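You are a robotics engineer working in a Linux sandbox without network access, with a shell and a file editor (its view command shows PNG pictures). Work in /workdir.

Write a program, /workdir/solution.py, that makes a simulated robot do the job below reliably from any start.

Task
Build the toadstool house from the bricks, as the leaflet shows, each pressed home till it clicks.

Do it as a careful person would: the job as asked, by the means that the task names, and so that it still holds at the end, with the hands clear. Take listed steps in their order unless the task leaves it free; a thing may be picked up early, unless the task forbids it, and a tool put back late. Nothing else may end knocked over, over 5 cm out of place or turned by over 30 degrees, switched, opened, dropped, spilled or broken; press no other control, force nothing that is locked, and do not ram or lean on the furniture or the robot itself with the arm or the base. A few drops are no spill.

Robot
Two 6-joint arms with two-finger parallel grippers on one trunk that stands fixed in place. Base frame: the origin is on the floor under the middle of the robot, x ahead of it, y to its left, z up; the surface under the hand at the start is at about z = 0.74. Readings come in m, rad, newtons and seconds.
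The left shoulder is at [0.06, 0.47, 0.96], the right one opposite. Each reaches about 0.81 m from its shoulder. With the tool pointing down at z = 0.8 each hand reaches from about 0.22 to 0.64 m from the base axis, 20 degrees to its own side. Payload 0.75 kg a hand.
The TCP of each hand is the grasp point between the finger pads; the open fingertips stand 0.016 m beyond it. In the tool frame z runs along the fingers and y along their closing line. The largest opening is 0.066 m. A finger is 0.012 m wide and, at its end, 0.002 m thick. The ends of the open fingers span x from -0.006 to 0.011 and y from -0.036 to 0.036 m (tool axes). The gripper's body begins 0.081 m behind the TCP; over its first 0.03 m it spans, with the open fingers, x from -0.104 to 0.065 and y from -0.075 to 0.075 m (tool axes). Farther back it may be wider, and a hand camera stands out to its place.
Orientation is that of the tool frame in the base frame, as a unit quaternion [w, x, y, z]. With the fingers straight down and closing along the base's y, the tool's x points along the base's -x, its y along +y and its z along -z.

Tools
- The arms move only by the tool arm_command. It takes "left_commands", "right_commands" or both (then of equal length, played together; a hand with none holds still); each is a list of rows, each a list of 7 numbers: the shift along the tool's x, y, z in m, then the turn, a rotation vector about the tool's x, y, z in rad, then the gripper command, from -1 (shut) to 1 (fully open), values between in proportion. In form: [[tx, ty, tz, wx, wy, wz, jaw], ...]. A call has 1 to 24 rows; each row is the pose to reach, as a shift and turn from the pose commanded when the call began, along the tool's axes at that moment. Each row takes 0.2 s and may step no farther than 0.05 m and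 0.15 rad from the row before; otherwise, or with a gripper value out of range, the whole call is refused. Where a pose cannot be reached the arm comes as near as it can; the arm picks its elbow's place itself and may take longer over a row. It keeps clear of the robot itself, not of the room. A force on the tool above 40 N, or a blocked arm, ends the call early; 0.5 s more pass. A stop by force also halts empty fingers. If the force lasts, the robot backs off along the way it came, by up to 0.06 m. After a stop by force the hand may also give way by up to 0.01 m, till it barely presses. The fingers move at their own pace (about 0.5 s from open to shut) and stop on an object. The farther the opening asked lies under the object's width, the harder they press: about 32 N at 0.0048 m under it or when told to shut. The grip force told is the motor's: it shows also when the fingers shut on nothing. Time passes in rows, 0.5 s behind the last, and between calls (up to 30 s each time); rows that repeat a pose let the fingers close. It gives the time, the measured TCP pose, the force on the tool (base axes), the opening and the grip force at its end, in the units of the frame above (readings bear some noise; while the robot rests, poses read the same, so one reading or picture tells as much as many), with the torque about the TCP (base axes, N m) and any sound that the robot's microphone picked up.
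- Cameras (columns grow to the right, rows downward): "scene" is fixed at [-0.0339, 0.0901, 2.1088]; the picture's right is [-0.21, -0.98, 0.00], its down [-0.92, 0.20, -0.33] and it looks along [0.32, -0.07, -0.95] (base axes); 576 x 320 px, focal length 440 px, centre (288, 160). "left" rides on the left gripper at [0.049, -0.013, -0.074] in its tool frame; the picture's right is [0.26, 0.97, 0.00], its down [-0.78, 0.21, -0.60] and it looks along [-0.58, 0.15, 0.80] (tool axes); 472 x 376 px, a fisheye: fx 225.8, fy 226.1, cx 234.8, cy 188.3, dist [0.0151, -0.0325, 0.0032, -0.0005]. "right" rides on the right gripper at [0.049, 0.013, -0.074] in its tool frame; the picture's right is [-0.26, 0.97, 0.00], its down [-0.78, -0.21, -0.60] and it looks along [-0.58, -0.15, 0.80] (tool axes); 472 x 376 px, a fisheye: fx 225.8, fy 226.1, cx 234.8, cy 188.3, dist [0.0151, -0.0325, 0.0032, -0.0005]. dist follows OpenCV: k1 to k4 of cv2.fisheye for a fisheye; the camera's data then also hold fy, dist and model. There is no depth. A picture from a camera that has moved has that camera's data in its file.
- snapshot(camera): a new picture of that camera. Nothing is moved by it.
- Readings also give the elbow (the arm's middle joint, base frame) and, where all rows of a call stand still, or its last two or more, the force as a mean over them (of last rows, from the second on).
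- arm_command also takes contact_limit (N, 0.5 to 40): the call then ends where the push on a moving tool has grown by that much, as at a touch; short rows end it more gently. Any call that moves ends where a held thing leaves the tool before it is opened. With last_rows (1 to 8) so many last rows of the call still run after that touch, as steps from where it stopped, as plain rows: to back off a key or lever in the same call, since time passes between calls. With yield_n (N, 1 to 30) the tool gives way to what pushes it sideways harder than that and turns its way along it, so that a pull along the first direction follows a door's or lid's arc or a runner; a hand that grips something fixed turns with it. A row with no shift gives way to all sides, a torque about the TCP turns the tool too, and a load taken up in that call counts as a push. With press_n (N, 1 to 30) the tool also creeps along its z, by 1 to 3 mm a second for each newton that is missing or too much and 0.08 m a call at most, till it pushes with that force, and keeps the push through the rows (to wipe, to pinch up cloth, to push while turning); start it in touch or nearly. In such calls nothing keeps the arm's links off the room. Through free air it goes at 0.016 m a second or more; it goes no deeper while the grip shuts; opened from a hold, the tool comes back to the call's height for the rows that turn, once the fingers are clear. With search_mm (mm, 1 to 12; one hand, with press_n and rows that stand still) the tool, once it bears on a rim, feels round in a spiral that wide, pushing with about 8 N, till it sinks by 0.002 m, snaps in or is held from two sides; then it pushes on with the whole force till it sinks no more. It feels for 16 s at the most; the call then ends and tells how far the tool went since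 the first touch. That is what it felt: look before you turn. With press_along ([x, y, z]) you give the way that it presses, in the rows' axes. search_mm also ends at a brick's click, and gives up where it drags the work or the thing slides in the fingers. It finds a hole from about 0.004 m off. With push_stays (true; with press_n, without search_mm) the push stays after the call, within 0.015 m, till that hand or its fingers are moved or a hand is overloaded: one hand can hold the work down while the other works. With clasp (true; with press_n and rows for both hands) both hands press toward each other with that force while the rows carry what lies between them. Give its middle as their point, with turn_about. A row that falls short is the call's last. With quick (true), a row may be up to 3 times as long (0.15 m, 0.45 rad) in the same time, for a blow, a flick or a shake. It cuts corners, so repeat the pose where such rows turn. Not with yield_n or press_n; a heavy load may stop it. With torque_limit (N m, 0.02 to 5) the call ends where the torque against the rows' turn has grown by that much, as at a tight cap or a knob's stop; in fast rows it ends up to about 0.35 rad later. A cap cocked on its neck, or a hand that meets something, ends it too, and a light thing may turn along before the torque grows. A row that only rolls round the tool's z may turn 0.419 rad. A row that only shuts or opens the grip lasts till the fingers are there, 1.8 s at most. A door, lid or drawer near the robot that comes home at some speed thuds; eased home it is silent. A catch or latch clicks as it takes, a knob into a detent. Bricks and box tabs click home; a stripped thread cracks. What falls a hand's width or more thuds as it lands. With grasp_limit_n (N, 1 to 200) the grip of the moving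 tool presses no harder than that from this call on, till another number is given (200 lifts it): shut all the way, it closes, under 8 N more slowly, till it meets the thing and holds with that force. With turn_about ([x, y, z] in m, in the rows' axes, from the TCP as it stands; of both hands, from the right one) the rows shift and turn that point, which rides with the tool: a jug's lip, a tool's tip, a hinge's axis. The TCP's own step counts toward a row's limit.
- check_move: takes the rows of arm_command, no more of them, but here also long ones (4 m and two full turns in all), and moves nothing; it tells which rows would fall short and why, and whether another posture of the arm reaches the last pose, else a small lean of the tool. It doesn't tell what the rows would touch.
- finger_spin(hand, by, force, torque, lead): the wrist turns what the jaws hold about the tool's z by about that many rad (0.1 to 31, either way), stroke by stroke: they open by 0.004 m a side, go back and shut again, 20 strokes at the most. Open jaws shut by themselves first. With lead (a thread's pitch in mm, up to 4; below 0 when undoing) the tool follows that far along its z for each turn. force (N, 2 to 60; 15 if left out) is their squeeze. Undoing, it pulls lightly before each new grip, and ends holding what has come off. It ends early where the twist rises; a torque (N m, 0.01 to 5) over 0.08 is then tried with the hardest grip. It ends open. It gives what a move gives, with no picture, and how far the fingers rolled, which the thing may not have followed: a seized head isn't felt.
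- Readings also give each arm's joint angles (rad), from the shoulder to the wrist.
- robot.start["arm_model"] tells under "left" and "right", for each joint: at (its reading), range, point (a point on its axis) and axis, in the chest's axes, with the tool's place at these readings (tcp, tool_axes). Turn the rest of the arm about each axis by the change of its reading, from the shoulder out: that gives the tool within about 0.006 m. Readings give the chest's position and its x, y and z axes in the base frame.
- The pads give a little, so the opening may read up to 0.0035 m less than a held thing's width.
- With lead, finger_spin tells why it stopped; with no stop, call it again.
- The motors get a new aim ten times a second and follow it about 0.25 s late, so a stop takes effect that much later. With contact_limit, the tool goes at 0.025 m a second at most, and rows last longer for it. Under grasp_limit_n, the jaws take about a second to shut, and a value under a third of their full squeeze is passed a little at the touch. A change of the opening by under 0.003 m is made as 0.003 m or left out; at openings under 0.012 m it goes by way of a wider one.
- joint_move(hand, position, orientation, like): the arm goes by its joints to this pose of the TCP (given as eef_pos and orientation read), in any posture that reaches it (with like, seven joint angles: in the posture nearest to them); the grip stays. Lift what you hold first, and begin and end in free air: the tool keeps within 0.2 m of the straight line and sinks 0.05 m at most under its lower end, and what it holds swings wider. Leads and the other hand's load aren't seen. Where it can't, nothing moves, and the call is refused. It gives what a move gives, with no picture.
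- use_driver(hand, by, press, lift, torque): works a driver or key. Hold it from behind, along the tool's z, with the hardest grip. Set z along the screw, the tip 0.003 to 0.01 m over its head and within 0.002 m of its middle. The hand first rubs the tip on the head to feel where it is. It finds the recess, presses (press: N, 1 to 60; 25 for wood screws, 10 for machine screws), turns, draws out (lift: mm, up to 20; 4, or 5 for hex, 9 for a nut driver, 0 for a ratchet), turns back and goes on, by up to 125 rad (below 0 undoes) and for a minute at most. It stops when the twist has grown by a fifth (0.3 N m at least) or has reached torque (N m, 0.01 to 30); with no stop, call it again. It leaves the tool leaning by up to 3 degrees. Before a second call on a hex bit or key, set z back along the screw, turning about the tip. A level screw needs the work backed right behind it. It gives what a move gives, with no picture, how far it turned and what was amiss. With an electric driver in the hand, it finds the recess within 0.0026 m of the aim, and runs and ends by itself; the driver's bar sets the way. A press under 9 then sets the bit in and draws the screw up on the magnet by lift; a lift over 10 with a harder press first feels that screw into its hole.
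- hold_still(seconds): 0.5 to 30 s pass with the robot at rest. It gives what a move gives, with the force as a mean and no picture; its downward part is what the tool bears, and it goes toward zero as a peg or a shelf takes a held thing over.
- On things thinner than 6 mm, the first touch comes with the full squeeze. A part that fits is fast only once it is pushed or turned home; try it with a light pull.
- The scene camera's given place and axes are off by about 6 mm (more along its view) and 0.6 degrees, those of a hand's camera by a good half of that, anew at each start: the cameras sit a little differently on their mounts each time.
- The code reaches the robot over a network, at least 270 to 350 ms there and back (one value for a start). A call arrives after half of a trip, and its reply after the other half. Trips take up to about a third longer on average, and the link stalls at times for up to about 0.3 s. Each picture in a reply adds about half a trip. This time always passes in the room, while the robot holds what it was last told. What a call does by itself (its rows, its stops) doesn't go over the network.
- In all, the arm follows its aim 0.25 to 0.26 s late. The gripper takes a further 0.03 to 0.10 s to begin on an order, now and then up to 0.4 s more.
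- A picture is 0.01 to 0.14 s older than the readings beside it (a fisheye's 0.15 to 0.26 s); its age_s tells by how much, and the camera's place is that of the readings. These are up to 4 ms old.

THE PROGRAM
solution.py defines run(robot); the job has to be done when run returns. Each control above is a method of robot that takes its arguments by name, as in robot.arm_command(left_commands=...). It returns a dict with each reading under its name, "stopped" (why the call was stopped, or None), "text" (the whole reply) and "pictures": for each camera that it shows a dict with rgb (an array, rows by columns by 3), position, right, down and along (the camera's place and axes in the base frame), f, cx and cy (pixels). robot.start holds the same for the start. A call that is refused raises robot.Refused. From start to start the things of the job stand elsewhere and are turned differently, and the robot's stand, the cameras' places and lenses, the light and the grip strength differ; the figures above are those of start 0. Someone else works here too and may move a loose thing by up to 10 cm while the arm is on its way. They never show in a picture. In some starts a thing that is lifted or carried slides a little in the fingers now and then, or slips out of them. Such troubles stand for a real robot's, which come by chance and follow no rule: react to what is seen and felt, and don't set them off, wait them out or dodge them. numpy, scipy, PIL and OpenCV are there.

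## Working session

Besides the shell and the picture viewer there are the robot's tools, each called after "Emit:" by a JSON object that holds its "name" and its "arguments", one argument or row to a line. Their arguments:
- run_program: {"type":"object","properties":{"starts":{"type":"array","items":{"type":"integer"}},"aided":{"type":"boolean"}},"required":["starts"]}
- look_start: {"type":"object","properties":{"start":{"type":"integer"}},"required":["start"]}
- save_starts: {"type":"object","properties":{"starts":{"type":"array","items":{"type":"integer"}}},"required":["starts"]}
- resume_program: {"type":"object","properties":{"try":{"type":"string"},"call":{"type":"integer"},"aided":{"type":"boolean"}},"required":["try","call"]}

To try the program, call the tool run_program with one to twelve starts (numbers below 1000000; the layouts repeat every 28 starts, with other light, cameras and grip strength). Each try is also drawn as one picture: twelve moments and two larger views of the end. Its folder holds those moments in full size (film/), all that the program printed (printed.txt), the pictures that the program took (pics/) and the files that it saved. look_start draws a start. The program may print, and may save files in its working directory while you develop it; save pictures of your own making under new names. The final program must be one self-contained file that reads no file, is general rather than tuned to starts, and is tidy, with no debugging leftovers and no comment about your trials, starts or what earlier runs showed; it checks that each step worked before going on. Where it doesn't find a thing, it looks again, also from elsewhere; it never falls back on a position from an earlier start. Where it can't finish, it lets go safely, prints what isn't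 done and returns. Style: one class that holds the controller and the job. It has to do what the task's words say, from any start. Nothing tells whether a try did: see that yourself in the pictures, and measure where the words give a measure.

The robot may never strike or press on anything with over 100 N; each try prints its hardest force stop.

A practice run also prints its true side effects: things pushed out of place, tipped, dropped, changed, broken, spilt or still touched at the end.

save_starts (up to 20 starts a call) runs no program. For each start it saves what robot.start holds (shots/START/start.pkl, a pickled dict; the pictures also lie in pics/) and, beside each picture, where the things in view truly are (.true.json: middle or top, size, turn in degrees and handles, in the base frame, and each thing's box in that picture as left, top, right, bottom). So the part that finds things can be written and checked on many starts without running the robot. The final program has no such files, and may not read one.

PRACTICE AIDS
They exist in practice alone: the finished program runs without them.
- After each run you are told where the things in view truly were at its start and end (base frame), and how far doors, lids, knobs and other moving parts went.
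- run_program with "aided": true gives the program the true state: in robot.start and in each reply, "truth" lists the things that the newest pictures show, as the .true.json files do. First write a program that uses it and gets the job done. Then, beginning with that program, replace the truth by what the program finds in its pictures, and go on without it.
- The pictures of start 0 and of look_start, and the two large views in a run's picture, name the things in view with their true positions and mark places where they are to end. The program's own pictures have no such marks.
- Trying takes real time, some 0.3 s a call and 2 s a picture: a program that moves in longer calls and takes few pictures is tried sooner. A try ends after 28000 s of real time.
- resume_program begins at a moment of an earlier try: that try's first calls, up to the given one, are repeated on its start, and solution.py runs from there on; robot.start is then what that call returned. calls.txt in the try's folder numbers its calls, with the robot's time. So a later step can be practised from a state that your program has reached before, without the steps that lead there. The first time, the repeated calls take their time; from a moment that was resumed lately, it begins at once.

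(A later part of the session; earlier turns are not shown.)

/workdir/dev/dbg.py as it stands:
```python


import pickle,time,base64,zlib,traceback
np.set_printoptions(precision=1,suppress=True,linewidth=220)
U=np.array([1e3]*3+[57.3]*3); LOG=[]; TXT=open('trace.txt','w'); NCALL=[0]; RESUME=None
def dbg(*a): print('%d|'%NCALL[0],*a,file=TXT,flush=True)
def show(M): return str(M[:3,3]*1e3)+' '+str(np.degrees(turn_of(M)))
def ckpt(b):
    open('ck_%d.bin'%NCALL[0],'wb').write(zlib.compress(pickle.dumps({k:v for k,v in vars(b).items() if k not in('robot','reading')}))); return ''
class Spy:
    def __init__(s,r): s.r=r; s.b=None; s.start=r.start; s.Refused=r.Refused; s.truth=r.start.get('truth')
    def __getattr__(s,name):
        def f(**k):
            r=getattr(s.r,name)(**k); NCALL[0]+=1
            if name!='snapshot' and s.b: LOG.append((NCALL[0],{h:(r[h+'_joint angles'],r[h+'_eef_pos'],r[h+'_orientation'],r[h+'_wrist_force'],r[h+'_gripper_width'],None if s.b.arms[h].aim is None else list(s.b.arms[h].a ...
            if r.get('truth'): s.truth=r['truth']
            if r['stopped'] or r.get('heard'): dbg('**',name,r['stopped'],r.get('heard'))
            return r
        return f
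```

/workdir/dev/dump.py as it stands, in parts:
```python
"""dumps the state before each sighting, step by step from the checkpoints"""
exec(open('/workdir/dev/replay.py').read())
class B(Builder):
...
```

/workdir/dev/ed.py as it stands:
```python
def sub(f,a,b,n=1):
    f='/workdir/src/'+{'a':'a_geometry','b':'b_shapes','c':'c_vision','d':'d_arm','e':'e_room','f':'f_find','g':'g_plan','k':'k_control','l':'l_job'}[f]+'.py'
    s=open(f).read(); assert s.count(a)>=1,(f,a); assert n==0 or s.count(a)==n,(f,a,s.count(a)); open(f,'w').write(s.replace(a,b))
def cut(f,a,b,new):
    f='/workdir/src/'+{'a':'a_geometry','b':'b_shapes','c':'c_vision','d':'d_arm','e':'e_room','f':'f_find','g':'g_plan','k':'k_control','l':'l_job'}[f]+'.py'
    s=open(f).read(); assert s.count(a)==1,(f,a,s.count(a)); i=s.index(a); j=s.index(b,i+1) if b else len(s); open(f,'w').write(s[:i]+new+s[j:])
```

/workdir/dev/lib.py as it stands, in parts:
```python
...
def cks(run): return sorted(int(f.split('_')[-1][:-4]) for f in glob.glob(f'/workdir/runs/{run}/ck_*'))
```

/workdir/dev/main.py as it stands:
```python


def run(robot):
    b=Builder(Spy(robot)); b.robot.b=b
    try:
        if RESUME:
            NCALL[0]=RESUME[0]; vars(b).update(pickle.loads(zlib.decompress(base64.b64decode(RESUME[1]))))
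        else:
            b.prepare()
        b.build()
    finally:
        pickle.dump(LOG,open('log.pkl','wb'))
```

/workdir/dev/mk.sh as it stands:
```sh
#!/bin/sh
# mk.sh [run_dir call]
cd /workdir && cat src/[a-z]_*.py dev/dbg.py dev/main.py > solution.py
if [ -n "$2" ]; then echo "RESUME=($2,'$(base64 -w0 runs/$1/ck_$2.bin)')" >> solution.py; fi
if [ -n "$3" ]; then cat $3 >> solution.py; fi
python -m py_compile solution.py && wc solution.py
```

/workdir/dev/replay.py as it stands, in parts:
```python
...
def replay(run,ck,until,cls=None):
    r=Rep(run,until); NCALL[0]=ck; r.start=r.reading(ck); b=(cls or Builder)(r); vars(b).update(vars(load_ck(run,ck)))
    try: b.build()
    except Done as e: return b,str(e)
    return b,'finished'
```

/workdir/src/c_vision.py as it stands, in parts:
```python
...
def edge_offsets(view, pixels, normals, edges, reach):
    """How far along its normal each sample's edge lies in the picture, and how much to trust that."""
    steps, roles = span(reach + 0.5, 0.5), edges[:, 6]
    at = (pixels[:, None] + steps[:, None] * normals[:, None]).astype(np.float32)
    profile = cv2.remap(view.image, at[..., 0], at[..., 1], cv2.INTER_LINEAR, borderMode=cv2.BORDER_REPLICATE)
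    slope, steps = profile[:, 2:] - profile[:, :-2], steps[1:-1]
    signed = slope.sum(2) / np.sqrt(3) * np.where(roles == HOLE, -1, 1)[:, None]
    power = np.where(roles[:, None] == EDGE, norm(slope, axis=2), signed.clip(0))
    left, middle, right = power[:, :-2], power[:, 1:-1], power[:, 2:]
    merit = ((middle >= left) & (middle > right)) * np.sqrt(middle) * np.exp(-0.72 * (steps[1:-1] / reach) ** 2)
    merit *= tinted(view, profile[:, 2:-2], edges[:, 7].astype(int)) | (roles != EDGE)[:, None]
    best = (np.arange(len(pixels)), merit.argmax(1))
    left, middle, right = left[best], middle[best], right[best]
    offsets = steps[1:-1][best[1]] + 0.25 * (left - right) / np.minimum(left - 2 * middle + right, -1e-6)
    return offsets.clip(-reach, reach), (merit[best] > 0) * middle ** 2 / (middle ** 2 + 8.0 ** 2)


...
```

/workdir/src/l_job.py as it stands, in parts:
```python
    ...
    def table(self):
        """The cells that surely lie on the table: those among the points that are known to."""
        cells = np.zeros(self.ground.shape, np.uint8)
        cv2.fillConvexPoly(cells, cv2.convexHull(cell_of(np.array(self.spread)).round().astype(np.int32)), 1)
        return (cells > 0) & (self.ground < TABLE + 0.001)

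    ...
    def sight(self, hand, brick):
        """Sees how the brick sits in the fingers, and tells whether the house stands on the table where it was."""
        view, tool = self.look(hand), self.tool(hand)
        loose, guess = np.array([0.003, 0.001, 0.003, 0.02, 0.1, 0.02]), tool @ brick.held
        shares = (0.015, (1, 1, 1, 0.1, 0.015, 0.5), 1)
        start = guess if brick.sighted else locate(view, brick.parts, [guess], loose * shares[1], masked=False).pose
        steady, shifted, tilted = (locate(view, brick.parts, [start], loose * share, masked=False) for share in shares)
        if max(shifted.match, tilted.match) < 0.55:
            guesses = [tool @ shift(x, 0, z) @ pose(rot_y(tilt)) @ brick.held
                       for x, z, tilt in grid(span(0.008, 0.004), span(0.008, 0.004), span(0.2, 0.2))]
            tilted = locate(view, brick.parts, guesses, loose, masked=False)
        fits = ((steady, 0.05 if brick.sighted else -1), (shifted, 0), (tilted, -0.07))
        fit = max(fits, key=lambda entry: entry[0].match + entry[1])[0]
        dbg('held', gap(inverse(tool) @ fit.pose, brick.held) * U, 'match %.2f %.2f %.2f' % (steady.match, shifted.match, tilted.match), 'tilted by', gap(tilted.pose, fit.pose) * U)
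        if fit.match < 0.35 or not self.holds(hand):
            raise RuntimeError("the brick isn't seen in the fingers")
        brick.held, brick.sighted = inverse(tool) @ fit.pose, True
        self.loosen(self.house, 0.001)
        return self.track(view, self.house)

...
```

```bash
cd /workdir; export OMP_NUM_THREADS=1 OPENBLAS_NUM_THREADS=1; cat > /tmp/e.py <<'EOF'
exec(open('/workdir/dev/ed.py').read())
sub('c','''    return offsets.clip(-reach, reach), (merit[best] > 0) * middle ** 2 / (middle ** 2 + 8.0 ** 2)''',
'''    faint = min(8.0, 0.045 * view.table.mean())
    return offsets.clip(-reach, reach), (merit[best] > 0) * middle ** 2 / (middle ** 2 + faint ** 2)''')
sub('l','if fit.match < 0.35 or not','if fit.match < 0.28 or not')
EOF
python /tmp/e.py; grep -n "STEP 1[67]\|MISHAP" runs/035_start74/trace.txt; grep -h "seat" runs/035_start74/trace.txt | cut -c1-110 | tail -22; cat > /tmp/t.py <<'EOF'
exec(open('dev/replay.py').read())
VERB[0]=True
run='035_start74'; c=cks(run); print(c[-3:])
print(replay(run,c[-2],c[-2]+40)[1])
EOF
python /tmp/t.py | grep "held\|diverg\|end\|MISH\|fuse" | cut -c1-150
```

```text
711:759| STEP 16 orange round 1395.5 clicks 15 
757:815| STEP 17 blue round 1489.6 clicks 16 
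771:840| MISHAP the brick isn't seen in the fingers 
779:859| MISHAP the brick isn't seen in the fingers 
165| seat [ 0.  -0.   0.5  0.   0.  -0. ] match 0.77 col 0.86 n 155
204| seat [ 0.   0.   0.4 -0.   0.  -0. ] match 0.67 col 1.00 n 157
238| seat [-0.  -0.  -0.2  0.  -0.  -0. ] match 0.67 col 1.00 n 155
345| seat [-0.   0.  -0.2 -0.   0.   0. ] match 0.58 col 1.00 n 156
386| seat [ 0.   0.   1.6 -0.   0.  -0. ] match 0.66 col 0.97 n 363
401| seat [-0.   0.   0.4 -0.  -0.  -0. ] match 0.57 col 0.80 n 367
442| seat [-0.  -0.   0.4  0.  -0.   0. ] match 0.57 col 0.95 n 259
476| seat [-0.  -0.   0.2  0.  -0.  -0. ] match 0.55 col 1.00 n 236
512| seat [ 0.  -0.   0.8  0.   0.  -0. ] match 0.72 col 0.76 n 155
546| seat [-0.   0.   0.6  0.  -0.   0. ] match 0.63 col 0.99 n 133
566| seat [ 0.   0.  -0.2 -0.   0.  -0. ] match 0.73 col 0.95 n 107
599| seat [-0.   0.   0.6  0.  -0.   0. ] match 0.50 col 1.00 n 108
642| seat [ 0.  -0.   0.7  0.   0.  -0. ] match 0.60 col 1.00 n 157
675| seat [-0.  0. -0. -0. -0. -0.] match 0.54 col 1.00 n 107
708| seat [ 0.   0.   0.5 -0.   0.   0. ] match 0.61 col 0.96 n 108
759| seat [-0.   0.  -0.8  0.   0.   0. ] match 0.49 col 1.00 n 240
798| seat [-0. -0.  0.  0.  0. -0.] match 0.56 col 1.00 n 111
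815| seat [-0.   0.  -0.3 -0.  -0.   0. ] match 0.49 col 1.00 n 108
891| seat [-0.  0.  0.  0.  0.  0.] match 0.40 col 1.00 n 93
910| seat [-0.  -0.  -0.2  0.  -0.   0. ] match 0.42 col 1.00 n 69
819| fuse blue round [ 0.  -0.  -0.4 -0.4  0.3  0. ] chi 0.1 match 0.60 col 0.95 n 122
831| fuse blue round [ 0.4 -0.2  0.6 -1.3  0.8 -2.8] chi 0.6 match 0.43 col 0.96 n 125
838| held [ 1.1  0.  -1.8 -0.  -0.  -0. ] match 0.36 0.43 0.38 tilted by [ 0.8 -0.1 -0.4  0.2 -0.  -0.1]
838| fuse green base [-0.5 -0.1  1.2  0.3  0.4 -0.1] chi 4.3 match 0.47 col 0.62 n 826
840| held [ 0.  0. -0.  0. -0. -0.] match 0.38 0.39 0.43 tilted by [-0.7 -0.1  0.3 -0.2 -0.   0.2]
840| fuse green base [-0.5  0.  -0.2 -0.2  0.   0.3] chi 1.0 match 0.48 col 0.46 n 438
diverged at 842
```

```bash
cd /workdir; dev/mk.sh; cp -r src bak/src_036
```

```text
  1904  12411 105278 solution.py
```

Emit:
{"name": "run_program", "arguments": {
  "starts": [102,77,108,64,65,66,67,68,69,70,71,72]
}}

```text
start 102: the program ran to its end; ended at 1309 s after 695 calls; force stops 0; side effects: none; picture: runs/036_start102/film.png
truly, at the start (base frame, m): green base plate middle [0.629, -0.137, 0.745], turned -86.0 degrees; white two-by-two brick middle [0.469, 0.195, 0.752], turned -88.0 degrees; white two-by-two brick middle [0.532, 0.013, 0.752], turned 134.0 degrees; yellow two-by-two brick middle [0.36, 0.1, 0.752], turned 13.0 degrees; yellow two-by-two brick middle [0.477, 0.29, 0.752], turned 112.0 degrees; white two-by-six arch brick middle [0.446, -0.123, 0.752], turned 76.0 degrees; red two-by-four brick middle [0.416, 0.026, 0.752], turned -55.0 degrees; red two-by-four brick middle [0.601, 0.024, 0.752], turned -98.0 degrees; white two-by-two brick middle [0.434, -0.228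, 0.752], turned 19.0 degrees; red two-by-two brick middle [0.56, 0.229, 0.752], turned 162.0 degrees; red two-by-two sloped brick middle [0.537, 0.147, 0.752], turned 100.0 degrees; red two-by-two sloped brick middle [0.374, -0.128, 0.752], turned 142.0 degrees; red two-by-two brick middle [0.41, 0.474, 0.752], turned -63.0 degrees; red two-by-two sloped brick middle [0.53, -0.064, 0.752], turned 73.0 degrees; white two-by-two sloped brick middle [0.655, 0.297, 0.752], turned 30.0 degrees; red two-by-four building plate middle [0.63, 0.134, 0.745], turned 92.0 degrees
truly, at the end (base frame, m): green base plate middle [0.52, -0.312, 0.745], turned -83.0 degrees; white two-by-two brick middle [0.54, -0.342, 0.758], turned 7.0 degrees; yellow two-by-two brick middle [0.54, -0.342, 0.777], turned -83.0 degrees; white two-by-six arch brick middle [0.536, -0.31, 0.796], turned -83.0 degrees; red two-by-four brick middle [0.54, -0.342, 0.816], turned 97.0 degrees; red two-by-two sloped brick middle [0.532, -0.278, 0.854], turned 97.0 degrees; red two-by-two sloped brick middle [0.531, -0.262, 0.835], turned 97.0 degrees; red two-by-two sloped brick middle [0.542, -0.358, 0.835], turned -83.0 degrees; white two-by-two sloped brick middle [0.54, -0.342, 0.854], turned -83.0 degrees; red two-by-four building plate middle [0.536, -0.31, 0.867], turned -83.0 degrees; orange round brick middle [0.483, -0.268, 0.758], turned -83.0 degrees; blue round brick middle [0.494, -0.363, 0.758], turned 97.0 degrees
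The house is built.

start 77: the program ran to its end; ended at 1473 s after 884 calls; force stops 0; side effects: none; picture: runs/036_start77/film.png
truly, at the start (base frame, m): green base plate middle [0.624, 0.112, 0.745], turned -138.0 degrees; white two-by-two brick middle [0.377, -0.023, 0.752], turned 91.0 degrees; white two-by-two brick middle [0.437, -0.185, 0.752], turned 10.0 degrees; yellow two-by-two brick middle [0.358, -0.19, 0.752], turned 84.0 degrees; yellow two-by-two brick middle [0.414, 0.06, 0.752], turned -42.0 degrees; white two-by-six arch brick middle [0.596, -0.182, 0.752], turned 7.0 degrees; red two-by-four brick middle [0.472, -0.021, 0.752], turned -143.0 degrees; red two-by-four brick middle [0.567, -0.043, 0.752], turned 41.0 degrees; white two-by-two brick middle [0.377, -0.081, 0.752], turned -89.0 degrees; red two-by-two brick middle [0.519, 0.245, 0.752], turned 55.0 degrees; red two-by-two sloped brick middle [0.511, 0.31, 0.752], turned -136.0 degrees; red two-by-two sloped brick middle [0.394, -0.261, 0.752], turned -63.0 degrees; red two-by-two brick middle [0.382, 0.131, 0.752], turned 140.0 degrees; red two-by-two sloped brick middle [0.332, -0.286, 0.752], turned -10.0 degrees; white two-by-two sloped brick middle [0.331, 0.286, 0.752], turned -101.0 degrees; red two-by-four building plate middle [0.492, 0.435, 0.745], turned 51.0 degrees
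truly, at the end (base frame, m): green base plate middle [0.51, 0.218, 0.745], turned -106.0 degrees; white two-by-two brick middle [0.534, 0.244, 0.758], turned -106.0 degrees; white two-by-two brick middle [0.437, -0.185, 0.752], turned 10.0 degrees; yellow two-by-two brick middle [0.517, 0.183, 0.777], turned -16.0 degrees; yellow two-by-two brick middle [0.534, 0.244, 0.777], turned 74.0 degrees; white two-by-six arch brick middle [0.596, -0.182, 0.752], turned 7.0 degrees; red two-by-four brick middle [0.472, -0.021, 0.752], turned -143.0 degrees; red two-by-four brick middle [0.567, -0.043, 0.752], turned 41.0 degrees; white two-by-two brick middle [0.517, 0.183, 0.758], turned 164.0 degrees; red two-by-two brick middle [0.582, 0.358, 0.752], turned 79.0 degrees; red two-by-two sloped brick middle [0.438, 0.348, 0.752], turned -169.0 degrees; red two-by-two sloped brick middle [0.394, -0.261, 0.752], turned -63.0 degrees; red two-by-two brick middle [0.382, 0.131, 0.752], turned 140.0 degrees; red two-by-two sloped brick middle [0.332, -0.286, 0.752], turned -10.0 degrees; white two-by-two sloped brick middle [0.331, 0.286, 0.752], turned -101.0 degrees; red two-by-four building plate middle [0.492, 0.435, 0.745], turned 51.0 degrees
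With 4 of 17 bricks built in: the white arch isn't found
With 4 of 17 bricks built in: the white arch isn't found
With 4 of 17 bricks built in: the white arch isn't found
With 4 of 17 bricks built in: the white arch isn't found
With 4 of 17 bricks built in: the white arch isn't found
With 4 of 17 bricks built in: the white arch isn't found
Not built in: white arch, red 2x4, red 2x4, white 2x2, red 2x2, red slope, red slope, red 2x2, red slope, white slope, red flat, orange round, blue round

start 108: the program ran to its end; ended at 1288 s after 712 calls; force stops 0; side effects: none; picture: runs/036_start108/film.png
truly, at the start (base frame, m): green base plate middle [0.561, 0.038, 0.745], turned -90.0 degrees; white two-by-two brick middle [0.4, -0.076, 0.752], turned -12.0 degrees; white two-by-two brick middle [0.618, -0.069, 0.752], turned 169.0 degrees; yellow two-by-two brick middle [0.468, -0.059, 0.752], turned 86.0 degrees; yellow two-by-two brick middle [0.672, 0.158, 0.752], turned 94.0 degrees; white two-by-six arch brick middle [0.564, -0.188, 0.752], turned 169.0 degrees; red two-by-four brick middle [0.409, 0.222, 0.752], turned -138.0 degrees; red two-by-four brick middle [0.509, -0.281, 0.752], turned 112.0 degrees; white two-by-two brick middle [0.586, -0.306, 0.752], turned -69.0 degrees; red two-by-two brick middle [0.577, 0.392, 0.752], turned -92.0 degrees; red two-by-two sloped brick middle [0.481, 0.198, 0.752], turned 117.0 degrees; red two-by-two sloped brick middle [0.452, 0.02, 0.752], turned -151.0 degrees; red two-by-two brick middle [0.737, 0.328, 0.752], turned 103.0 degrees; red two-by-two sloped brick middle [0.711, -0.136, 0.752], turned -35.0 degrees; white two-by-two sloped brick middle [0.416, 0.092, 0.752],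 turned -174.0 degrees; red two-by-four building plate middle [0.377, 0.003, 0.745], turned -160.0 degrees
truly, at the end (base frame, m): green base plate middle [0.487, 0.195, 0.745], turned -125.0 degrees; white two-by-two brick middle [0.518, 0.212, 0.758], turned 145.0 degrees; white two-by-two brick middle [0.482, 0.159, 0.758], turned 145.0 degrees; yellow two-by-two brick middle [0.482, 0.159, 0.777], turned 55.0 degrees; yellow two-by-two brick middle [0.518, 0.212, 0.777], turned 145.0 degrees; white two-by-six arch brick middle [0.5, 0.186, 0.797], turned -125.0 degrees; red two-by-four brick middle [0.518, 0.212, 0.816], turned -125.0 degrees; red two-by-four brick middle [0.482, 0.159, 0.816], turned 56.0 degrees; red two-by-two brick middle [0.491, 0.173, 0.835], turned 145.0 degrees; red two-by-two sloped brick middle [0.472, 0.146, 0.835], turned -124.0 degrees; red two-by-two brick middle [0.5, 0.186, 0.854], turned -35.0 degrees; white two-by-two sloped brick middle [0.481, 0.16, 0.854], turned -124.0 degrees; red two-by-four building plate middle [0.499, 0.186, 0.867], turned 55.0 degrees; orange round brick middle [0.488, 0.252, 0.758], turned -125.0 degrees; blue round brick middle [0.433, 0.173, 0.758], turned -34.0 degrees
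With 2 of 17 bricks built in: the fingers don't get round the brick
With 2 of 17 bricks built in: the fingers don't get round the brick
The house is built.

start 64: the program ran to its end; ended at 1133 s after 622 calls; force stops 0; side effects: none; picture: runs/036_start64/film.png
truly, at the start (base frame, m): green base plate middle [0.367, -0.037, 0.745], turned -17.0 degrees; white two-by-two brick middle [0.495, 0.067, 0.752], turned 76.0 degrees; white two-by-two brick middle [0.573, -0.222, 0.752], turned 18.0 degrees; yellow two-by-two brick middle [0.438, 0.079, 0.752], turned -107.0 degrees; yellow two-by-two brick middle [0.495, 0.361, 0.752], turned -14.0 degrees; white two-by-six arch brick middle [0.563, 0.044, 0.752], turned 75.0 degrees; red two-by-four brick middle [0.373, 0.258, 0.752], turned -28.0 degrees; red two-by-four brick middle [0.453, -0.212, 0.752], turned 168.0 degrees; white two-by-two brick middle [0.328, 0.078, 0.752], turned -109.0 degrees; red two-by-two brick middle [0.597, 0.406, 0.752], turned 68.0 degrees; red two-by-two sloped brick middle [0.491, 0.464, 0.752], turned -111.0 degrees; red two-by-two sloped brick middle [0.283, -0.168, 0.752], turned 96.0 degrees; red two-by-two brick middle [0.345, 0.151, 0.752], turned 108.0 degrees; red two-by-two sloped brick middle [0.379, -0.224, 0.752], turned 10.0 degrees; white two-by-two sloped brick middle [0.506, 0.18, 0.752], turned -134.0 degrees; red two-by-four building plate middle [0.29, 0.391, 0.745], turned 77.0 degrees
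truly, at the end (base frame, m): green base plate middle [0.379, 0.078, 0.745], turned 32.0 degrees; white two-by-two brick middle [0.415, 0.081, 0.758], turned 122.0 degrees; white two-by-two brick middle [0.401, 0.073, 0.835], turned -58.0 degrees; yellow two-by-two brick middle [0.415, 0.081, 0.777], turned -58.0 degrees; yellow two-by-two brick middle [0.361, 0.047, 0.777], turned -148.0 degrees; white two-by-six arch brick middle [0.388, 0.064, 0.797], turned 32.0 degrees; red two-by-four brick middle [0.415, 0.081, 0.816], turned 32.0 degrees; red two-by-four brick middle [0.36, 0.048, 0.816], turned -148.0 degrees; white two-by-two brick middle [0.361, 0.047, 0.758], turned -58.0 degrees; red two-by-two brick middle [0.388, 0.065, 0.854], turned -58.0 degrees; red two-by-two sloped brick middle [0.428, 0.09, 0.835], turned 32.0 degrees; red two-by-two sloped brick middle [0.347, 0.039, 0.835], turned -148.0 degrees; red two-by-two brick middle [0.374, 0.056, 0.835], turned -58.0 degrees; red two-by-two sloped brick middle [0.415, 0.081, 0.854], turned 32.0 degrees; white two-by-two sloped brick middle [0.36, 0.048, 0.854], turned -148.0 degrees; red two-by-four building plate middle [0.388, 0.065, 0.867], turned 32.0 degrees
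With 0 of 17 bricks built in: the brick has shifted in the fingers
The house is built.

start 65: the program ran to its end; ended at 1151 s after 650 calls; force stops 1, the hardest at 40 N; side effects: none; picture: runs/036_start65/film.png
truly, at the start (base frame, m): green base plate middle [0.443, 0.045, 0.745], turned -165.0 degrees; white two-by-two brick middle [0.326, 0.06, 0.752], turned 118.0 degrees; white two-by-two brick middle [0.599, -0.308, 0.752], turned -34.0 degrees; yellow two-by-two brick middle [0.584, -0.092, 0.752], turned 38.0 degrees; yellow two-by-two brick middle [0.517, 0.221, 0.752], turned 85.0 degrees; white two-by-six arch brick middle [0.482, -0.315, 0.752], turned 101.0 degrees; red two-by-four brick middle [0.446, 0.292, 0.752], turned -66.0 degrees; red two-by-four brick middle [0.429, -0.186, 0.752], turned 160.0 degrees; white two-by-two brick middle [0.515, -0.117, 0.752], turned -178.0 degrees; red two-by-two brick middle [0.573, 0.135, 0.752], turned 145.0 degrees; red two-by-two sloped brick middle [0.372, 0.152, 0.752], turned -111.0 degrees; red two-by-two sloped brick middle [0.449, -0.103, 0.752], turned 138.0 degrees; red two-by-two brick middle [0.425, 0.367, 0.752], turned 154.0 degrees; red two-by-two sloped brick middle [0.318, -0.113, 0.752], turned -40.0 degrees; white two-by-two sloped brick middle [0.302, 0.142, 0.752], turned 109.0 degrees; red two-by-four building plate middle [0.547, 0.346, 0.745], turned 170.0 degrees
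truly, at the end (base frame, m): green base plate middle [0.414, 0.09, 0.745], turned -158.0 degrees; white two-by-two brick middle [0.45, 0.087, 0.758], turned 112.0 degrees; white two-by-two brick middle [0.435, 0.081, 0.835], turned 112.0 degrees; yellow two-by-two brick middle [0.39, 0.063, 0.777], turned -68.0 degrees; yellow two-by-two brick middle [0.45, 0.087, 0.777], turned 112.0 degrees; white two-by-six arch brick middle [0.42, 0.075, 0.797], turned 22.0 degrees; red two-by-four brick middle [0.45, 0.087, 0.816], turned 22.0 degrees; red two-by-four brick middle [0.39, 0.063, 0.816], turned -158.0 degrees; white two-by-two brick middle [0.39, 0.063, 0.758], turned 112.0 degrees; red two-by-two brick middle [0.42, 0.075, 0.854], turned 22.0 degrees; red two-by-two sloped brick middle [0.464, 0.093, 0.835], turned 22.0 degrees; red two-by-two sloped brick middle [0.45, 0.087, 0.854], turned 22.0 degrees; red two-by-two brick middle [0.405, 0.069, 0.835], turned 22.0 degrees; red two-by-two sloped brick middle [0.375, 0.057, 0.835], turned -158.0 degrees; white two-by-two sloped brick middle [0.39, 0.063, 0.854], turned -158.0 degrees; red two-by-four building plate middle [0.42, 0.075, 0.867], turned 22.0 degrees
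While pressing: the left arm was stopped: stopped in row 3 (left hand): the force on the tool passed its limit at 40 N (the readings are from after the stop); the commanded pose is now the measured one
The house is built.

start 66: the program ran to its end; ended at 1218 s after 671 calls; force stops 0; side effects: none; picture: runs/036_start66/film.png
truly, at the start (base frame, m): green base plate middle [0.397, 0.103, 0.745], turned 3.0 degrees; white two-by-two brick middle [0.646, -0.212, 0.752], turned 168.0 degrees; white two-by-two brick middle [0.344, -0.332, 0.752], turned 134.0 degrees; yellow two-by-two brick middle [0.27, -0.061, 0.752], turned 42.0 degrees; yellow two-by-two brick middle [0.343, 0.197, 0.752], turned -40.0 degrees; white two-by-six arch brick middle [0.36, -0.065, 0.752], turned 26.0 degrees; red two-by-four brick middle [0.448, -0.123, 0.752], turned -101.0 degrees; red two-by-four brick middle [0.531, -0.006, 0.752], turned 152.0 degrees; white two-by-two brick middle [0.323, -0.135, 0.752], turned 177.0 degrees; red two-by-two brick middle [0.536, 0.173, 0.752], turned 21.0 degrees; red two-by-two sloped brick middle [0.409, 0.311, 0.752], turned 44.0 degrees; red two-by-two sloped brick middle [0.286, -0.202, 0.752], turned 175.0 degrees; red two-by-two brick middle [0.452, 0.194, 0.752], turned -143.0 degrees; red two-by-two sloped brick middle [0.466, -0.244, 0.752], turned -33.0 degrees; white two-by-two sloped brick middle [0.407, 0.42, 0.752], turned -165.0 degrees; red two-by-four building plate middle [0.505, 0.277, 0.745], turned 163.0 degrees
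truly, at the end (base frame, m): green base plate middle [0.389, 0.118, 0.745], turned 1.0 degrees; white two-by-two brick middle [0.405, 0.103, 0.835], turned -89.0 degrees; white two-by-two brick middle [0.357, 0.102, 0.758], turned 1.0 degrees; yellow two-by-two brick middle [0.357, 0.102, 0.777], turned -89.0 degrees; yellow two-by-two brick middle [0.421, 0.103, 0.777], turned 1.0 degrees; white two-by-six arch brick middle [0.389, 0.102, 0.796], turned 1.0 degrees; red two-by-four brick middle [0.357, 0.102, 0.816], turned -179.0 degrees; red two-by-four brick middle [0.421, 0.103, 0.816], turned 1.0 degrees; white two-by-two brick middle [0.421, 0.103, 0.758], turned -179.0 degrees; red two-by-two brick middle [0.389, 0.102, 0.854], turned -89.0 degrees; red two-by-two sloped brick middle [0.437, 0.103, 0.835], turned 1.0 degrees; red two-by-two sloped brick middle [0.341, 0.102, 0.835], turned -179.0 degrees; red two-by-two brick middle [0.373, 0.102, 0.835], turned 1.0 degrees; red two-by-two sloped brick middle [0.421, 0.103, 0.854], turned 1.0 degrees; white two-by-two sloped brick middle [0.357, 0.102, 0.854], turned -179.0 degrees; red two-by-four building plate middle [0.389, 0.102, 0.867], turned 1.0 degrees
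The house is built.

start 67: the program ran to its end; ended at 1498 s after 988 calls; force stops 0; side effects: none; picture: runs/036_start67/film.png
truly, at the start (base frame, m): green base plate middle [0.516, 0.029, 0.745], turned 173.0 degrees; white two-by-two brick middle [0.324, -0.066, 0.752], turned -163.0 degrees; white two-by-two brick middle [0.336, -0.3, 0.752], turned -158.0 degrees; yellow two-by-two brick middle [0.469, -0.073, 0.752], turned -80.0 degrees; yellow two-by-two brick middle [0.376, 0.016, 0.752], turned -6.0 degrees; white two-by-six arch brick middle [0.447, -0.274, 0.752], turned 21.0 degrees; red two-by-four brick middle [0.495, 0.368, 0.752], turned 119.0 degrees; red two-by-four brick middle [0.492, -0.159, 0.752], turned -133.0 degrees; white two-by-two brick middle [0.3, -0.148, 0.752], turned 56.0 degrees; red two-by-two brick middle [0.302, 0.168, 0.752], turned 75.0 degrees; red two-by-two sloped brick middle [0.41, 0.438, 0.752], turned 11.0 degrees; red two-by-two sloped brick middle [0.264, 0.048, 0.752], turned 174.0 degrees; red two-by-two brick middle [0.402, 0.129, 0.752], turned 11.0 degrees; red two-by-two sloped brick middle [0.418, -0.145, 0.752], turned -101.0 degrees; white two-by-two sloped brick middle [0.37, 0.067, 0.752], turned 169.0 degrees; red two-by-four building plate middle [0.542, 0.198, 0.745], turned 41.0 degrees
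truly, at the end (base frame, m): green base plate middle [0.498, 0.24, 0.745], turned -133.0 degrees; white two-by-two brick middle [0.324, -0.066, 0.752], turned -163.0 degrees; white two-by-two brick middle [0.488, 0.205, 0.758], turned 137.0 degrees; white two-by-six arch brick middle [0.51, 0.229, 0.796], turned 47.0 degrees; red two-by-four brick middle [0.532, 0.252, 0.816], turned -133.0 degrees; red two-by-four brick middle [0.488, 0.205, 0.816], turned -133.0 degrees; white two-by-two brick middle [0.532, 0.252, 0.758], turned 137.0 degrees; red two-by-two brick middle [0.302, 0.168, 0.752], turned 75.0 degrees; red two-by-two sloped brick middle [0.41, 0.438, 0.752], turned 11.0 degrees; red two-by-two sloped brick middle [0.264, 0.048, 0.752], turned 174.0 degrees; red two-by-two brick middle [0.402, 0.129, 0.752], turned 11.0 degrees; red two-by-two sloped brick middle [0.418, -0.145, 0.752], turned -101.0 degrees; white two-by-two sloped brick middle [0.37, 0.067, 0.752], turned 169.0 degrees; red two-by-four building plate middle [0.374, 0.34, 0.745], turned -23.0 degrees; orange round brick middle [0.396, 0.249, 0.752], turned -71.0 degrees; blue round brick middle [0.38, 0.192, 0.752], turned 80.0 degrees
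With 7 of 17 bricks built in: the white 2x2 isn't found
With 7 of 17 bricks built in: the white 2x2 isn't found
With 7 of 17 bricks built in: the white 2x2 isn't found
With 7 of 17 bricks built in: the white 2x2 isn't found
With 7 of 17 bricks built in: the white 2x2 isn't found
With 7 of 17 bricks built in: the white 2x2 isn't found
Not built in: white 2x2, red 2x2, red slope, red slope, red 2x2, red slope, white slope, red flat, orange round, blue round

start 68: the program ran to its end; ended at 1207 s after 671 calls; force stops 0; side effects: none; picture: runs/036_start68/film.png
truly, at the start (base frame, m): green base plate middle [0.584, 0.091, 0.745], turned -86.0 degrees; white two-by-two brick middle [0.473, 0.034, 0.752], turned 58.0 degrees; white two-by-two brick middle [0.34, -0.194, 0.752], turned -160.0 degrees; yellow two-by-two brick middle [0.589, -0.038, 0.752], turned 145.0 degrees; yellow two-by-two brick middle [0.416, 0.1, 0.752], turned 14.0 degrees; white two-by-six arch brick middle [0.618, -0.233, 0.752], turned -169.0 degrees; red two-by-four brick middle [0.486, -0.059, 0.752], turned -82.0 degrees; red two-by-four brick middle [0.372, -0.091, 0.752], turned 26.0 degrees; white two-by-two brick middle [0.58, -0.399, 0.752], turned -59.0 degrees; red two-by-two brick middle [0.584, 0.198, 0.752], turned 54.0 degrees; red two-by-two sloped brick middle [0.501, 0.435, 0.752], turned 87.0 degrees; red two-by-two sloped brick middle [0.424, -0.341, 0.752], turned 54.0 degrees; red two-by-two brick middle [0.502, 0.238, 0.752], turned 58.0 degrees; red two-by-two sloped brick middle [0.498, -0.253, 0.752], turned -119.0 degrees; white two-by-two sloped brick middle [0.371, 0.297, 0.752], turned -179.0 degrees; red two-by-four building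 plate middle [0.572, 0.337, 0.745], turned 124.0 degrees
truly, at the end (base frame, m): green base plate middle [0.427, 0.157, 0.745], turned -130.0 degrees; white two-by-two brick middle [0.46, 0.171, 0.758], turned 140.0 degrees; white two-by-two brick middle [0.419, 0.122, 0.758], turned 140.0 degrees; yellow two-by-two brick middle [0.419, 0.122, 0.777], turned 50.0 degrees; yellow two-by-two brick middle [0.46, 0.171, 0.777], turned 140.0 degrees; white two-by-six arch brick middle [0.44, 0.146, 0.797], turned -130.0 degrees; red two-by-four brick middle [0.42, 0.122, 0.816], turned -130.0 degrees; red two-by-four brick middle [0.461, 0.171, 0.816], turned -130.0 degrees; red two-by-two brick middle [0.44, 0.146, 0.854], turned -40.0 degrees; red two-by-two sloped brick middle [0.471, 0.183, 0.835], turned 50.0 degrees; red two-by-two sloped brick middle [0.461, 0.171, 0.854], turned 50.0 degrees; red two-by-two brick middle [0.43, 0.134, 0.835], turned -130.0 degrees; red two-by-two sloped brick middle [0.409, 0.109, 0.835], turned -130.0 degrees; white two-by-two sloped brick middle [0.42, 0.121, 0.854], turned -130.0 degrees; red two-by-four building plate middle [0.44, 0.146, 0.867], turned 50.0 degrees; orange round brick middle [0.433, 0.214, 0.758], turned -40.0 degrees
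The house is built.

start 69: the program ran to its end; ended at 1037 s after 599 calls; force stops 0; side effects: none; picture: runs/036_start69/film.png
truly, at the start (base frame, m): green base plate middle [0.56, 0.068, 0.745], turned -67.0 degrees; white two-by-two brick middle [0.343, 0.023, 0.752], turned 132.0 degrees; white two-by-two brick middle [0.519, -0.18, 0.752], turned -166.0 degrees; yellow two-by-two brick middle [0.318, -0.102, 0.752], turned -138.0 degrees; yellow two-by-two brick middle [0.274, 0.032, 0.752], turned 8.0 degrees; white two-by-six arch brick middle [0.457, -0.106, 0.752], turned 177.0 degrees; red two-by-four brick middle [0.369, 0.237, 0.752], turned 5.0 degrees; red two-by-four brick middle [0.526, -0.277, 0.752], turned 110.0 degrees; white two-by-two brick middle [0.285, 0.094, 0.752], turned 146.0 degrees; red two-by-two brick middle [0.422, 0.022, 0.752], turned -82.0 degrees; red two-by-two sloped brick middle [0.3, 0.2, 0.752], turned -170.0 degrees; red two-by-two sloped brick middle [0.345, -0.173, 0.752], turned -158.0 degrees; red two-by-two brick middle [0.436, 0.314, 0.752], turned 89.0 degrees; red two-by-two sloped brick middle [0.36, -0.317, 0.752], turned -27.0 degrees; white two-by-two sloped brick middle [0.615, 0.188, 0.752], turned -76.0 degrees; red two-by-four building plate middle [0.554, 0.431, 0.745], turned -20.0 degrees
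truly, at the end (base frame, m): green base plate middle [0.47, 0.203, 0.745], turned -108.0 degrees; white two-by-two brick middle [0.495, 0.228, 0.758], turned -108.0 degrees; white two-by-two brick middle [0.49, 0.213, 0.835], turned -18.0 degrees; yellow two-by-two brick middle [0.475, 0.167, 0.777], turned 162.0 degrees; yellow two-by-two brick middle [0.495, 0.228, 0.777], turned 162.0 degrees; white two-by-six arch brick middle [0.485, 0.198, 0.796], turned -108.0 degrees; red two-by-four brick middle [0.495, 0.228, 0.816], turned 72.0 degrees; red two-by-four brick middle [0.475, 0.167, 0.816], turned 72.0 degrees; white two-by-two brick middle [0.476, 0.167, 0.758], turned 72.0 degrees; red two-by-two sloped brick middle [0.5, 0.244, 0.835], turned 72.0 degrees; red two-by-two sloped brick middle [0.47, 0.152, 0.835], turned -108.0 degrees; red two-by-two brick middle [0.48, 0.183, 0.835], turned -18.0 degrees; red two-by-two sloped brick middle [0.495, 0.228, 0.854], turned 72.0 degrees; white two-by-two sloped brick middle [0.475, 0.167, 0.854], turned -108.0 degrees; red two-by-four building plate middle [0.485, 0.198, 0.867], turned -108.0 degrees; orange round brick middle [0.454, 0.258, 0.758], turned -18.0 degrees
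The house is built.

start 70: the program ran to its end; ended at 1245 s after 692 calls; force stops 0; side effects: none; picture: runs/036_start70/film.png
truly, at the start (base frame, m): green base plate middle [0.446, 0.036, 0.745], turned -90.0 degrees; white two-by-two brick middle [0.549, -0.184, 0.752], turned -143.0 degrees; white two-by-two brick middle [0.564, 0.062, 0.752], turned 107.0 degrees; yellow two-by-two brick middle [0.327, -0.361, 0.752], turned -76.0 degrees; yellow two-by-two brick middle [0.541, 0.227, 0.752], turned -78.0 degrees; white two-by-six arch brick middle [0.58, -0.274, 0.752], turned 139.0 degrees; red two-by-four brick middle [0.295, 0.345, 0.752], turned -74.0 degrees; red two-by-four brick middle [0.462, -0.335, 0.752], turned 49.0 degrees; white two-by-two brick middle [0.398, -0.087, 0.752], turned 174.0 degrees; red two-by-two brick middle [0.561, 0.001, 0.752], turned 35.0 degrees; red two-by-two sloped brick middle [0.399, 0.17, 0.752], turned 9.0 degrees; red two-by-two sloped brick middle [0.353, 0.046, 0.752], turned 107.0 degrees; red two-by-two brick middle [0.471, 0.393, 0.752], turned -130.0 degrees; red two-by-two sloped brick middle [0.327, 0.12, 0.752], turned 60.0 degrees; white two-by-two sloped brick middle [0.362, 0.311, 0.752], turned 101.0 degrees; red two-by-four building plate middle [0.439, 0.245, 0.745], turned 87.0 degrees
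truly, at the end (base frame, m): green base plate middle [0.449, 0.123, 0.745], turned -117.0 degrees; white two-by-two brick middle [0.47, 0.131, 0.835], turned 63.0 degrees; white two-by-two brick middle [0.477, 0.145, 0.758], turned -117.0 degrees; yellow two-by-two brick middle [0.448, 0.088, 0.777], turned -27.0 degrees; yellow two-by-two brick middle [0.477, 0.145, 0.777], turned -27.0 degrees; white two-by-six arch brick middle [0.463, 0.116, 0.797], turned -117.0 degrees; red two-by-four brick middle [0.477, 0.145, 0.816], turned 63.0 degrees; red two-by-four brick middle [0.448, 0.088, 0.816], turned 63.0 degrees; white two-by-two brick middle [0.448, 0.088, 0.758], turned 153.0 degrees; red two-by-two brick middle [0.462, 0.117, 0.854], turned -27.0 degrees; red two-by-two sloped brick middle [0.477, 0.145, 0.854], turned 63.0 degrees; red two-by-two sloped brick middle [0.441, 0.074, 0.835], turned -117.0 degrees; red two-by-two brick middle [0.455, 0.102, 0.835], turned 153.0 degrees; red two-by-two sloped brick middle [0.484, 0.159, 0.835], turned 63.0 degrees; white two-by-two sloped brick middle [0.448, 0.088, 0.854], turned -117.0 degrees; red two-by-four building plate middle [0.462, 0.117, 0.867], turned -117.0 degrees
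The house is built.

start 71: the program ran to its end; ended at 1054 s after 604 calls; force stops 0; side effects: none; picture: runs/036_start71/film.png
truly, at the start (base frame, m): green base plate middle [0.494, 0.017, 0.745], turned -143.0 degrees; white two-by-two brick middle [0.458, -0.365, 0.752], turned -174.0 degrees; white two-by-two brick middle [0.537, -0.186, 0.752], turned 55.0 degrees; yellow two-by-two brick middle [0.433, -0.098, 0.752], turned -44.0 degrees; yellow two-by-two brick middle [0.492, 0.251, 0.752], turned 77.0 degrees; white two-by-six arch brick middle [0.365, -0.182, 0.752], turned 81.0 degrees; red two-by-four brick middle [0.321, 0.081, 0.752], turned 55.0 degrees; red two-by-four brick middle [0.295, -0.296, 0.752], turned 87.0 degrees; white two-by-two brick middle [0.597, -0.246, 0.752], turned -34.0 degrees; red two-by-two brick middle [0.539, 0.359, 0.752], turned -101.0 degrees; red two-by-two sloped brick middle [0.324, 0.324, 0.752], turned -124.0 degrees; red two-by-two sloped brick middle [0.566, -0.125, 0.752], turned 84.0 degrees; red two-by-two brick middle [0.31, -0.061, 0.752], turned -16.0 degrees; red two-by-two sloped brick middle [0.29, -0.141, 0.752], turned 11.0 degrees; white two-by-two sloped brick middle [0.474, 0.467, 0.752], turned 115.0 degrees; red two-by-four building plate middle [0.446, 0.166, 0.745], turned -24.0 degrees
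truly, at the end (base frame, m): green base plate middle [0.429, 0.13, 0.745], turned -133.0 degrees; white two-by-two brick middle [0.452, 0.131, 0.835], turned -43.0 degrees; white two-by-two brick middle [0.462, 0.143, 0.758], turned 137.0 degrees; yellow two-by-two brick middle [0.419, 0.096, 0.777], turned -133.0 degrees; yellow two-by-two brick middle [0.462, 0.143, 0.777], turned 137.0 degrees; white two-by-six arch brick middle [0.441, 0.119, 0.796], turned -133.0 degrees; red two-by-four brick middle [0.462, 0.143, 0.816], turned -133.0 degrees; red two-by-four brick middle [0.419, 0.096, 0.816], turned 47.0 degrees; white two-by-two brick middle [0.419, 0.096, 0.758], turned -43.0 degrees; red two-by-two brick middle [0.441, 0.119, 0.854], turned 137.0 degrees; red two-by-two brick middle [0.43, 0.108, 0.835], turned -43.0 degrees; red two-by-two sloped brick middle [0.408, 0.084, 0.835], turned -133.0 degrees; white two-by-two sloped brick middle [0.419, 0.096, 0.854], turned -133.0 degrees; red two-by-four building plate middle [0.441, 0.119, 0.867], turned -133.0 degrees; orange round brick middle [0.438, 0.187, 0.758], turned 137.0 degrees; blue round brick middle [0.373, 0.117, 0.758], turned 137.0 degrees
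The house is built.

start 72: the program ran to its end; ended at 1075 s after 578 calls; force stops 0; side effects: none; picture: runs/036_start72/film.png
truly, at the start (base frame, m): green base plate middle [0.321, -0.119, 0.745], turned -150.0 degrees; white two-by-two brick middle [0.517, 0.005, 0.752], turned 138.0 degrees; white two-by-two brick middle [0.457, -0.309, 0.752], turned 129.0 degrees; yellow two-by-two brick middle [0.419, -0.387, 0.752], turned -39.0 degrees; yellow two-by-two brick middle [0.526, 0.114, 0.752], turned 133.0 degrees; white two-by-six arch brick middle [0.398, 0.056, 0.752], turned 71.0 degrees; red two-by-four brick middle [0.43, 0.397, 0.752], turned -115.0 degrees; red two-by-four brick middle [0.452, -0.164, 0.752], turned -4.0 degrees; white two-by-two brick middle [0.526, -0.136, 0.752], turned 120.0 degrees; red two-by-two brick middle [0.419, 0.296, 0.752], turned 35.0 degrees; red two-by-two sloped brick middle [0.491, 0.216, 0.752], turned 135.0 degrees; red two-by-two sloped brick middle [0.322, -0.381, 0.752], turned -142.0 degrees; red two-by-two brick middle [0.35, 0.223, 0.752], turned -38.0 degrees; red two-by-two sloped brick middle [0.467, -0.066, 0.752], turned -77.0 degrees; white two-by-two sloped brick middle [0.271, 0.129, 0.752], turned -104.0 degrees; red two-by-four building plate middle [0.272, 0.328, 0.745], turned 166.0 degrees
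truly, at the end (base frame, m): green base plate middle [0.395, 0.07, 0.745], turned -140.0 degrees; white two-by-two brick middle [0.43, 0.078, 0.758], turned -140.0 degrees; white two-by-two brick middle [0.417, 0.068, 0.835], turned -50.0 degrees; yellow two-by-two brick middle [0.38, 0.037, 0.777], turned -140.0 degrees; yellow two-by-two brick middle [0.43, 0.078, 0.777], turned 40.0 degrees; white two-by-six arch brick middle [0.405, 0.057, 0.797], turned 40.0 degrees; red two-by-four brick middle [0.43, 0.078, 0.816], turned -140.0 degrees; red two-by-four brick middle [0.381, 0.037, 0.816], turned 40.0 degrees; white two-by-two brick middle [0.38, 0.037, 0.758], turned 40.0 degrees; red two-by-two brick middle [0.405, 0.057, 0.854], turned -50.0 degrees; red two-by-two sloped brick middle [0.442, 0.088, 0.835], turned 40.0 degrees; red two-by-two sloped brick middle [0.43, 0.078, 0.854], turned 40.0 degrees; red two-by-two brick middle [0.393, 0.047, 0.835], turned -140.0 degrees; red two-by-two sloped brick middle [0.368, 0.027, 0.835], turned -140.0 degrees; white two-by-two sloped brick middle [0.381, 0.037, 0.854], turned -140.0 degrees; red two-by-four building plate middle [0.405, 0.057, 0.867], turned 40.0 degrees
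The house is built.
```

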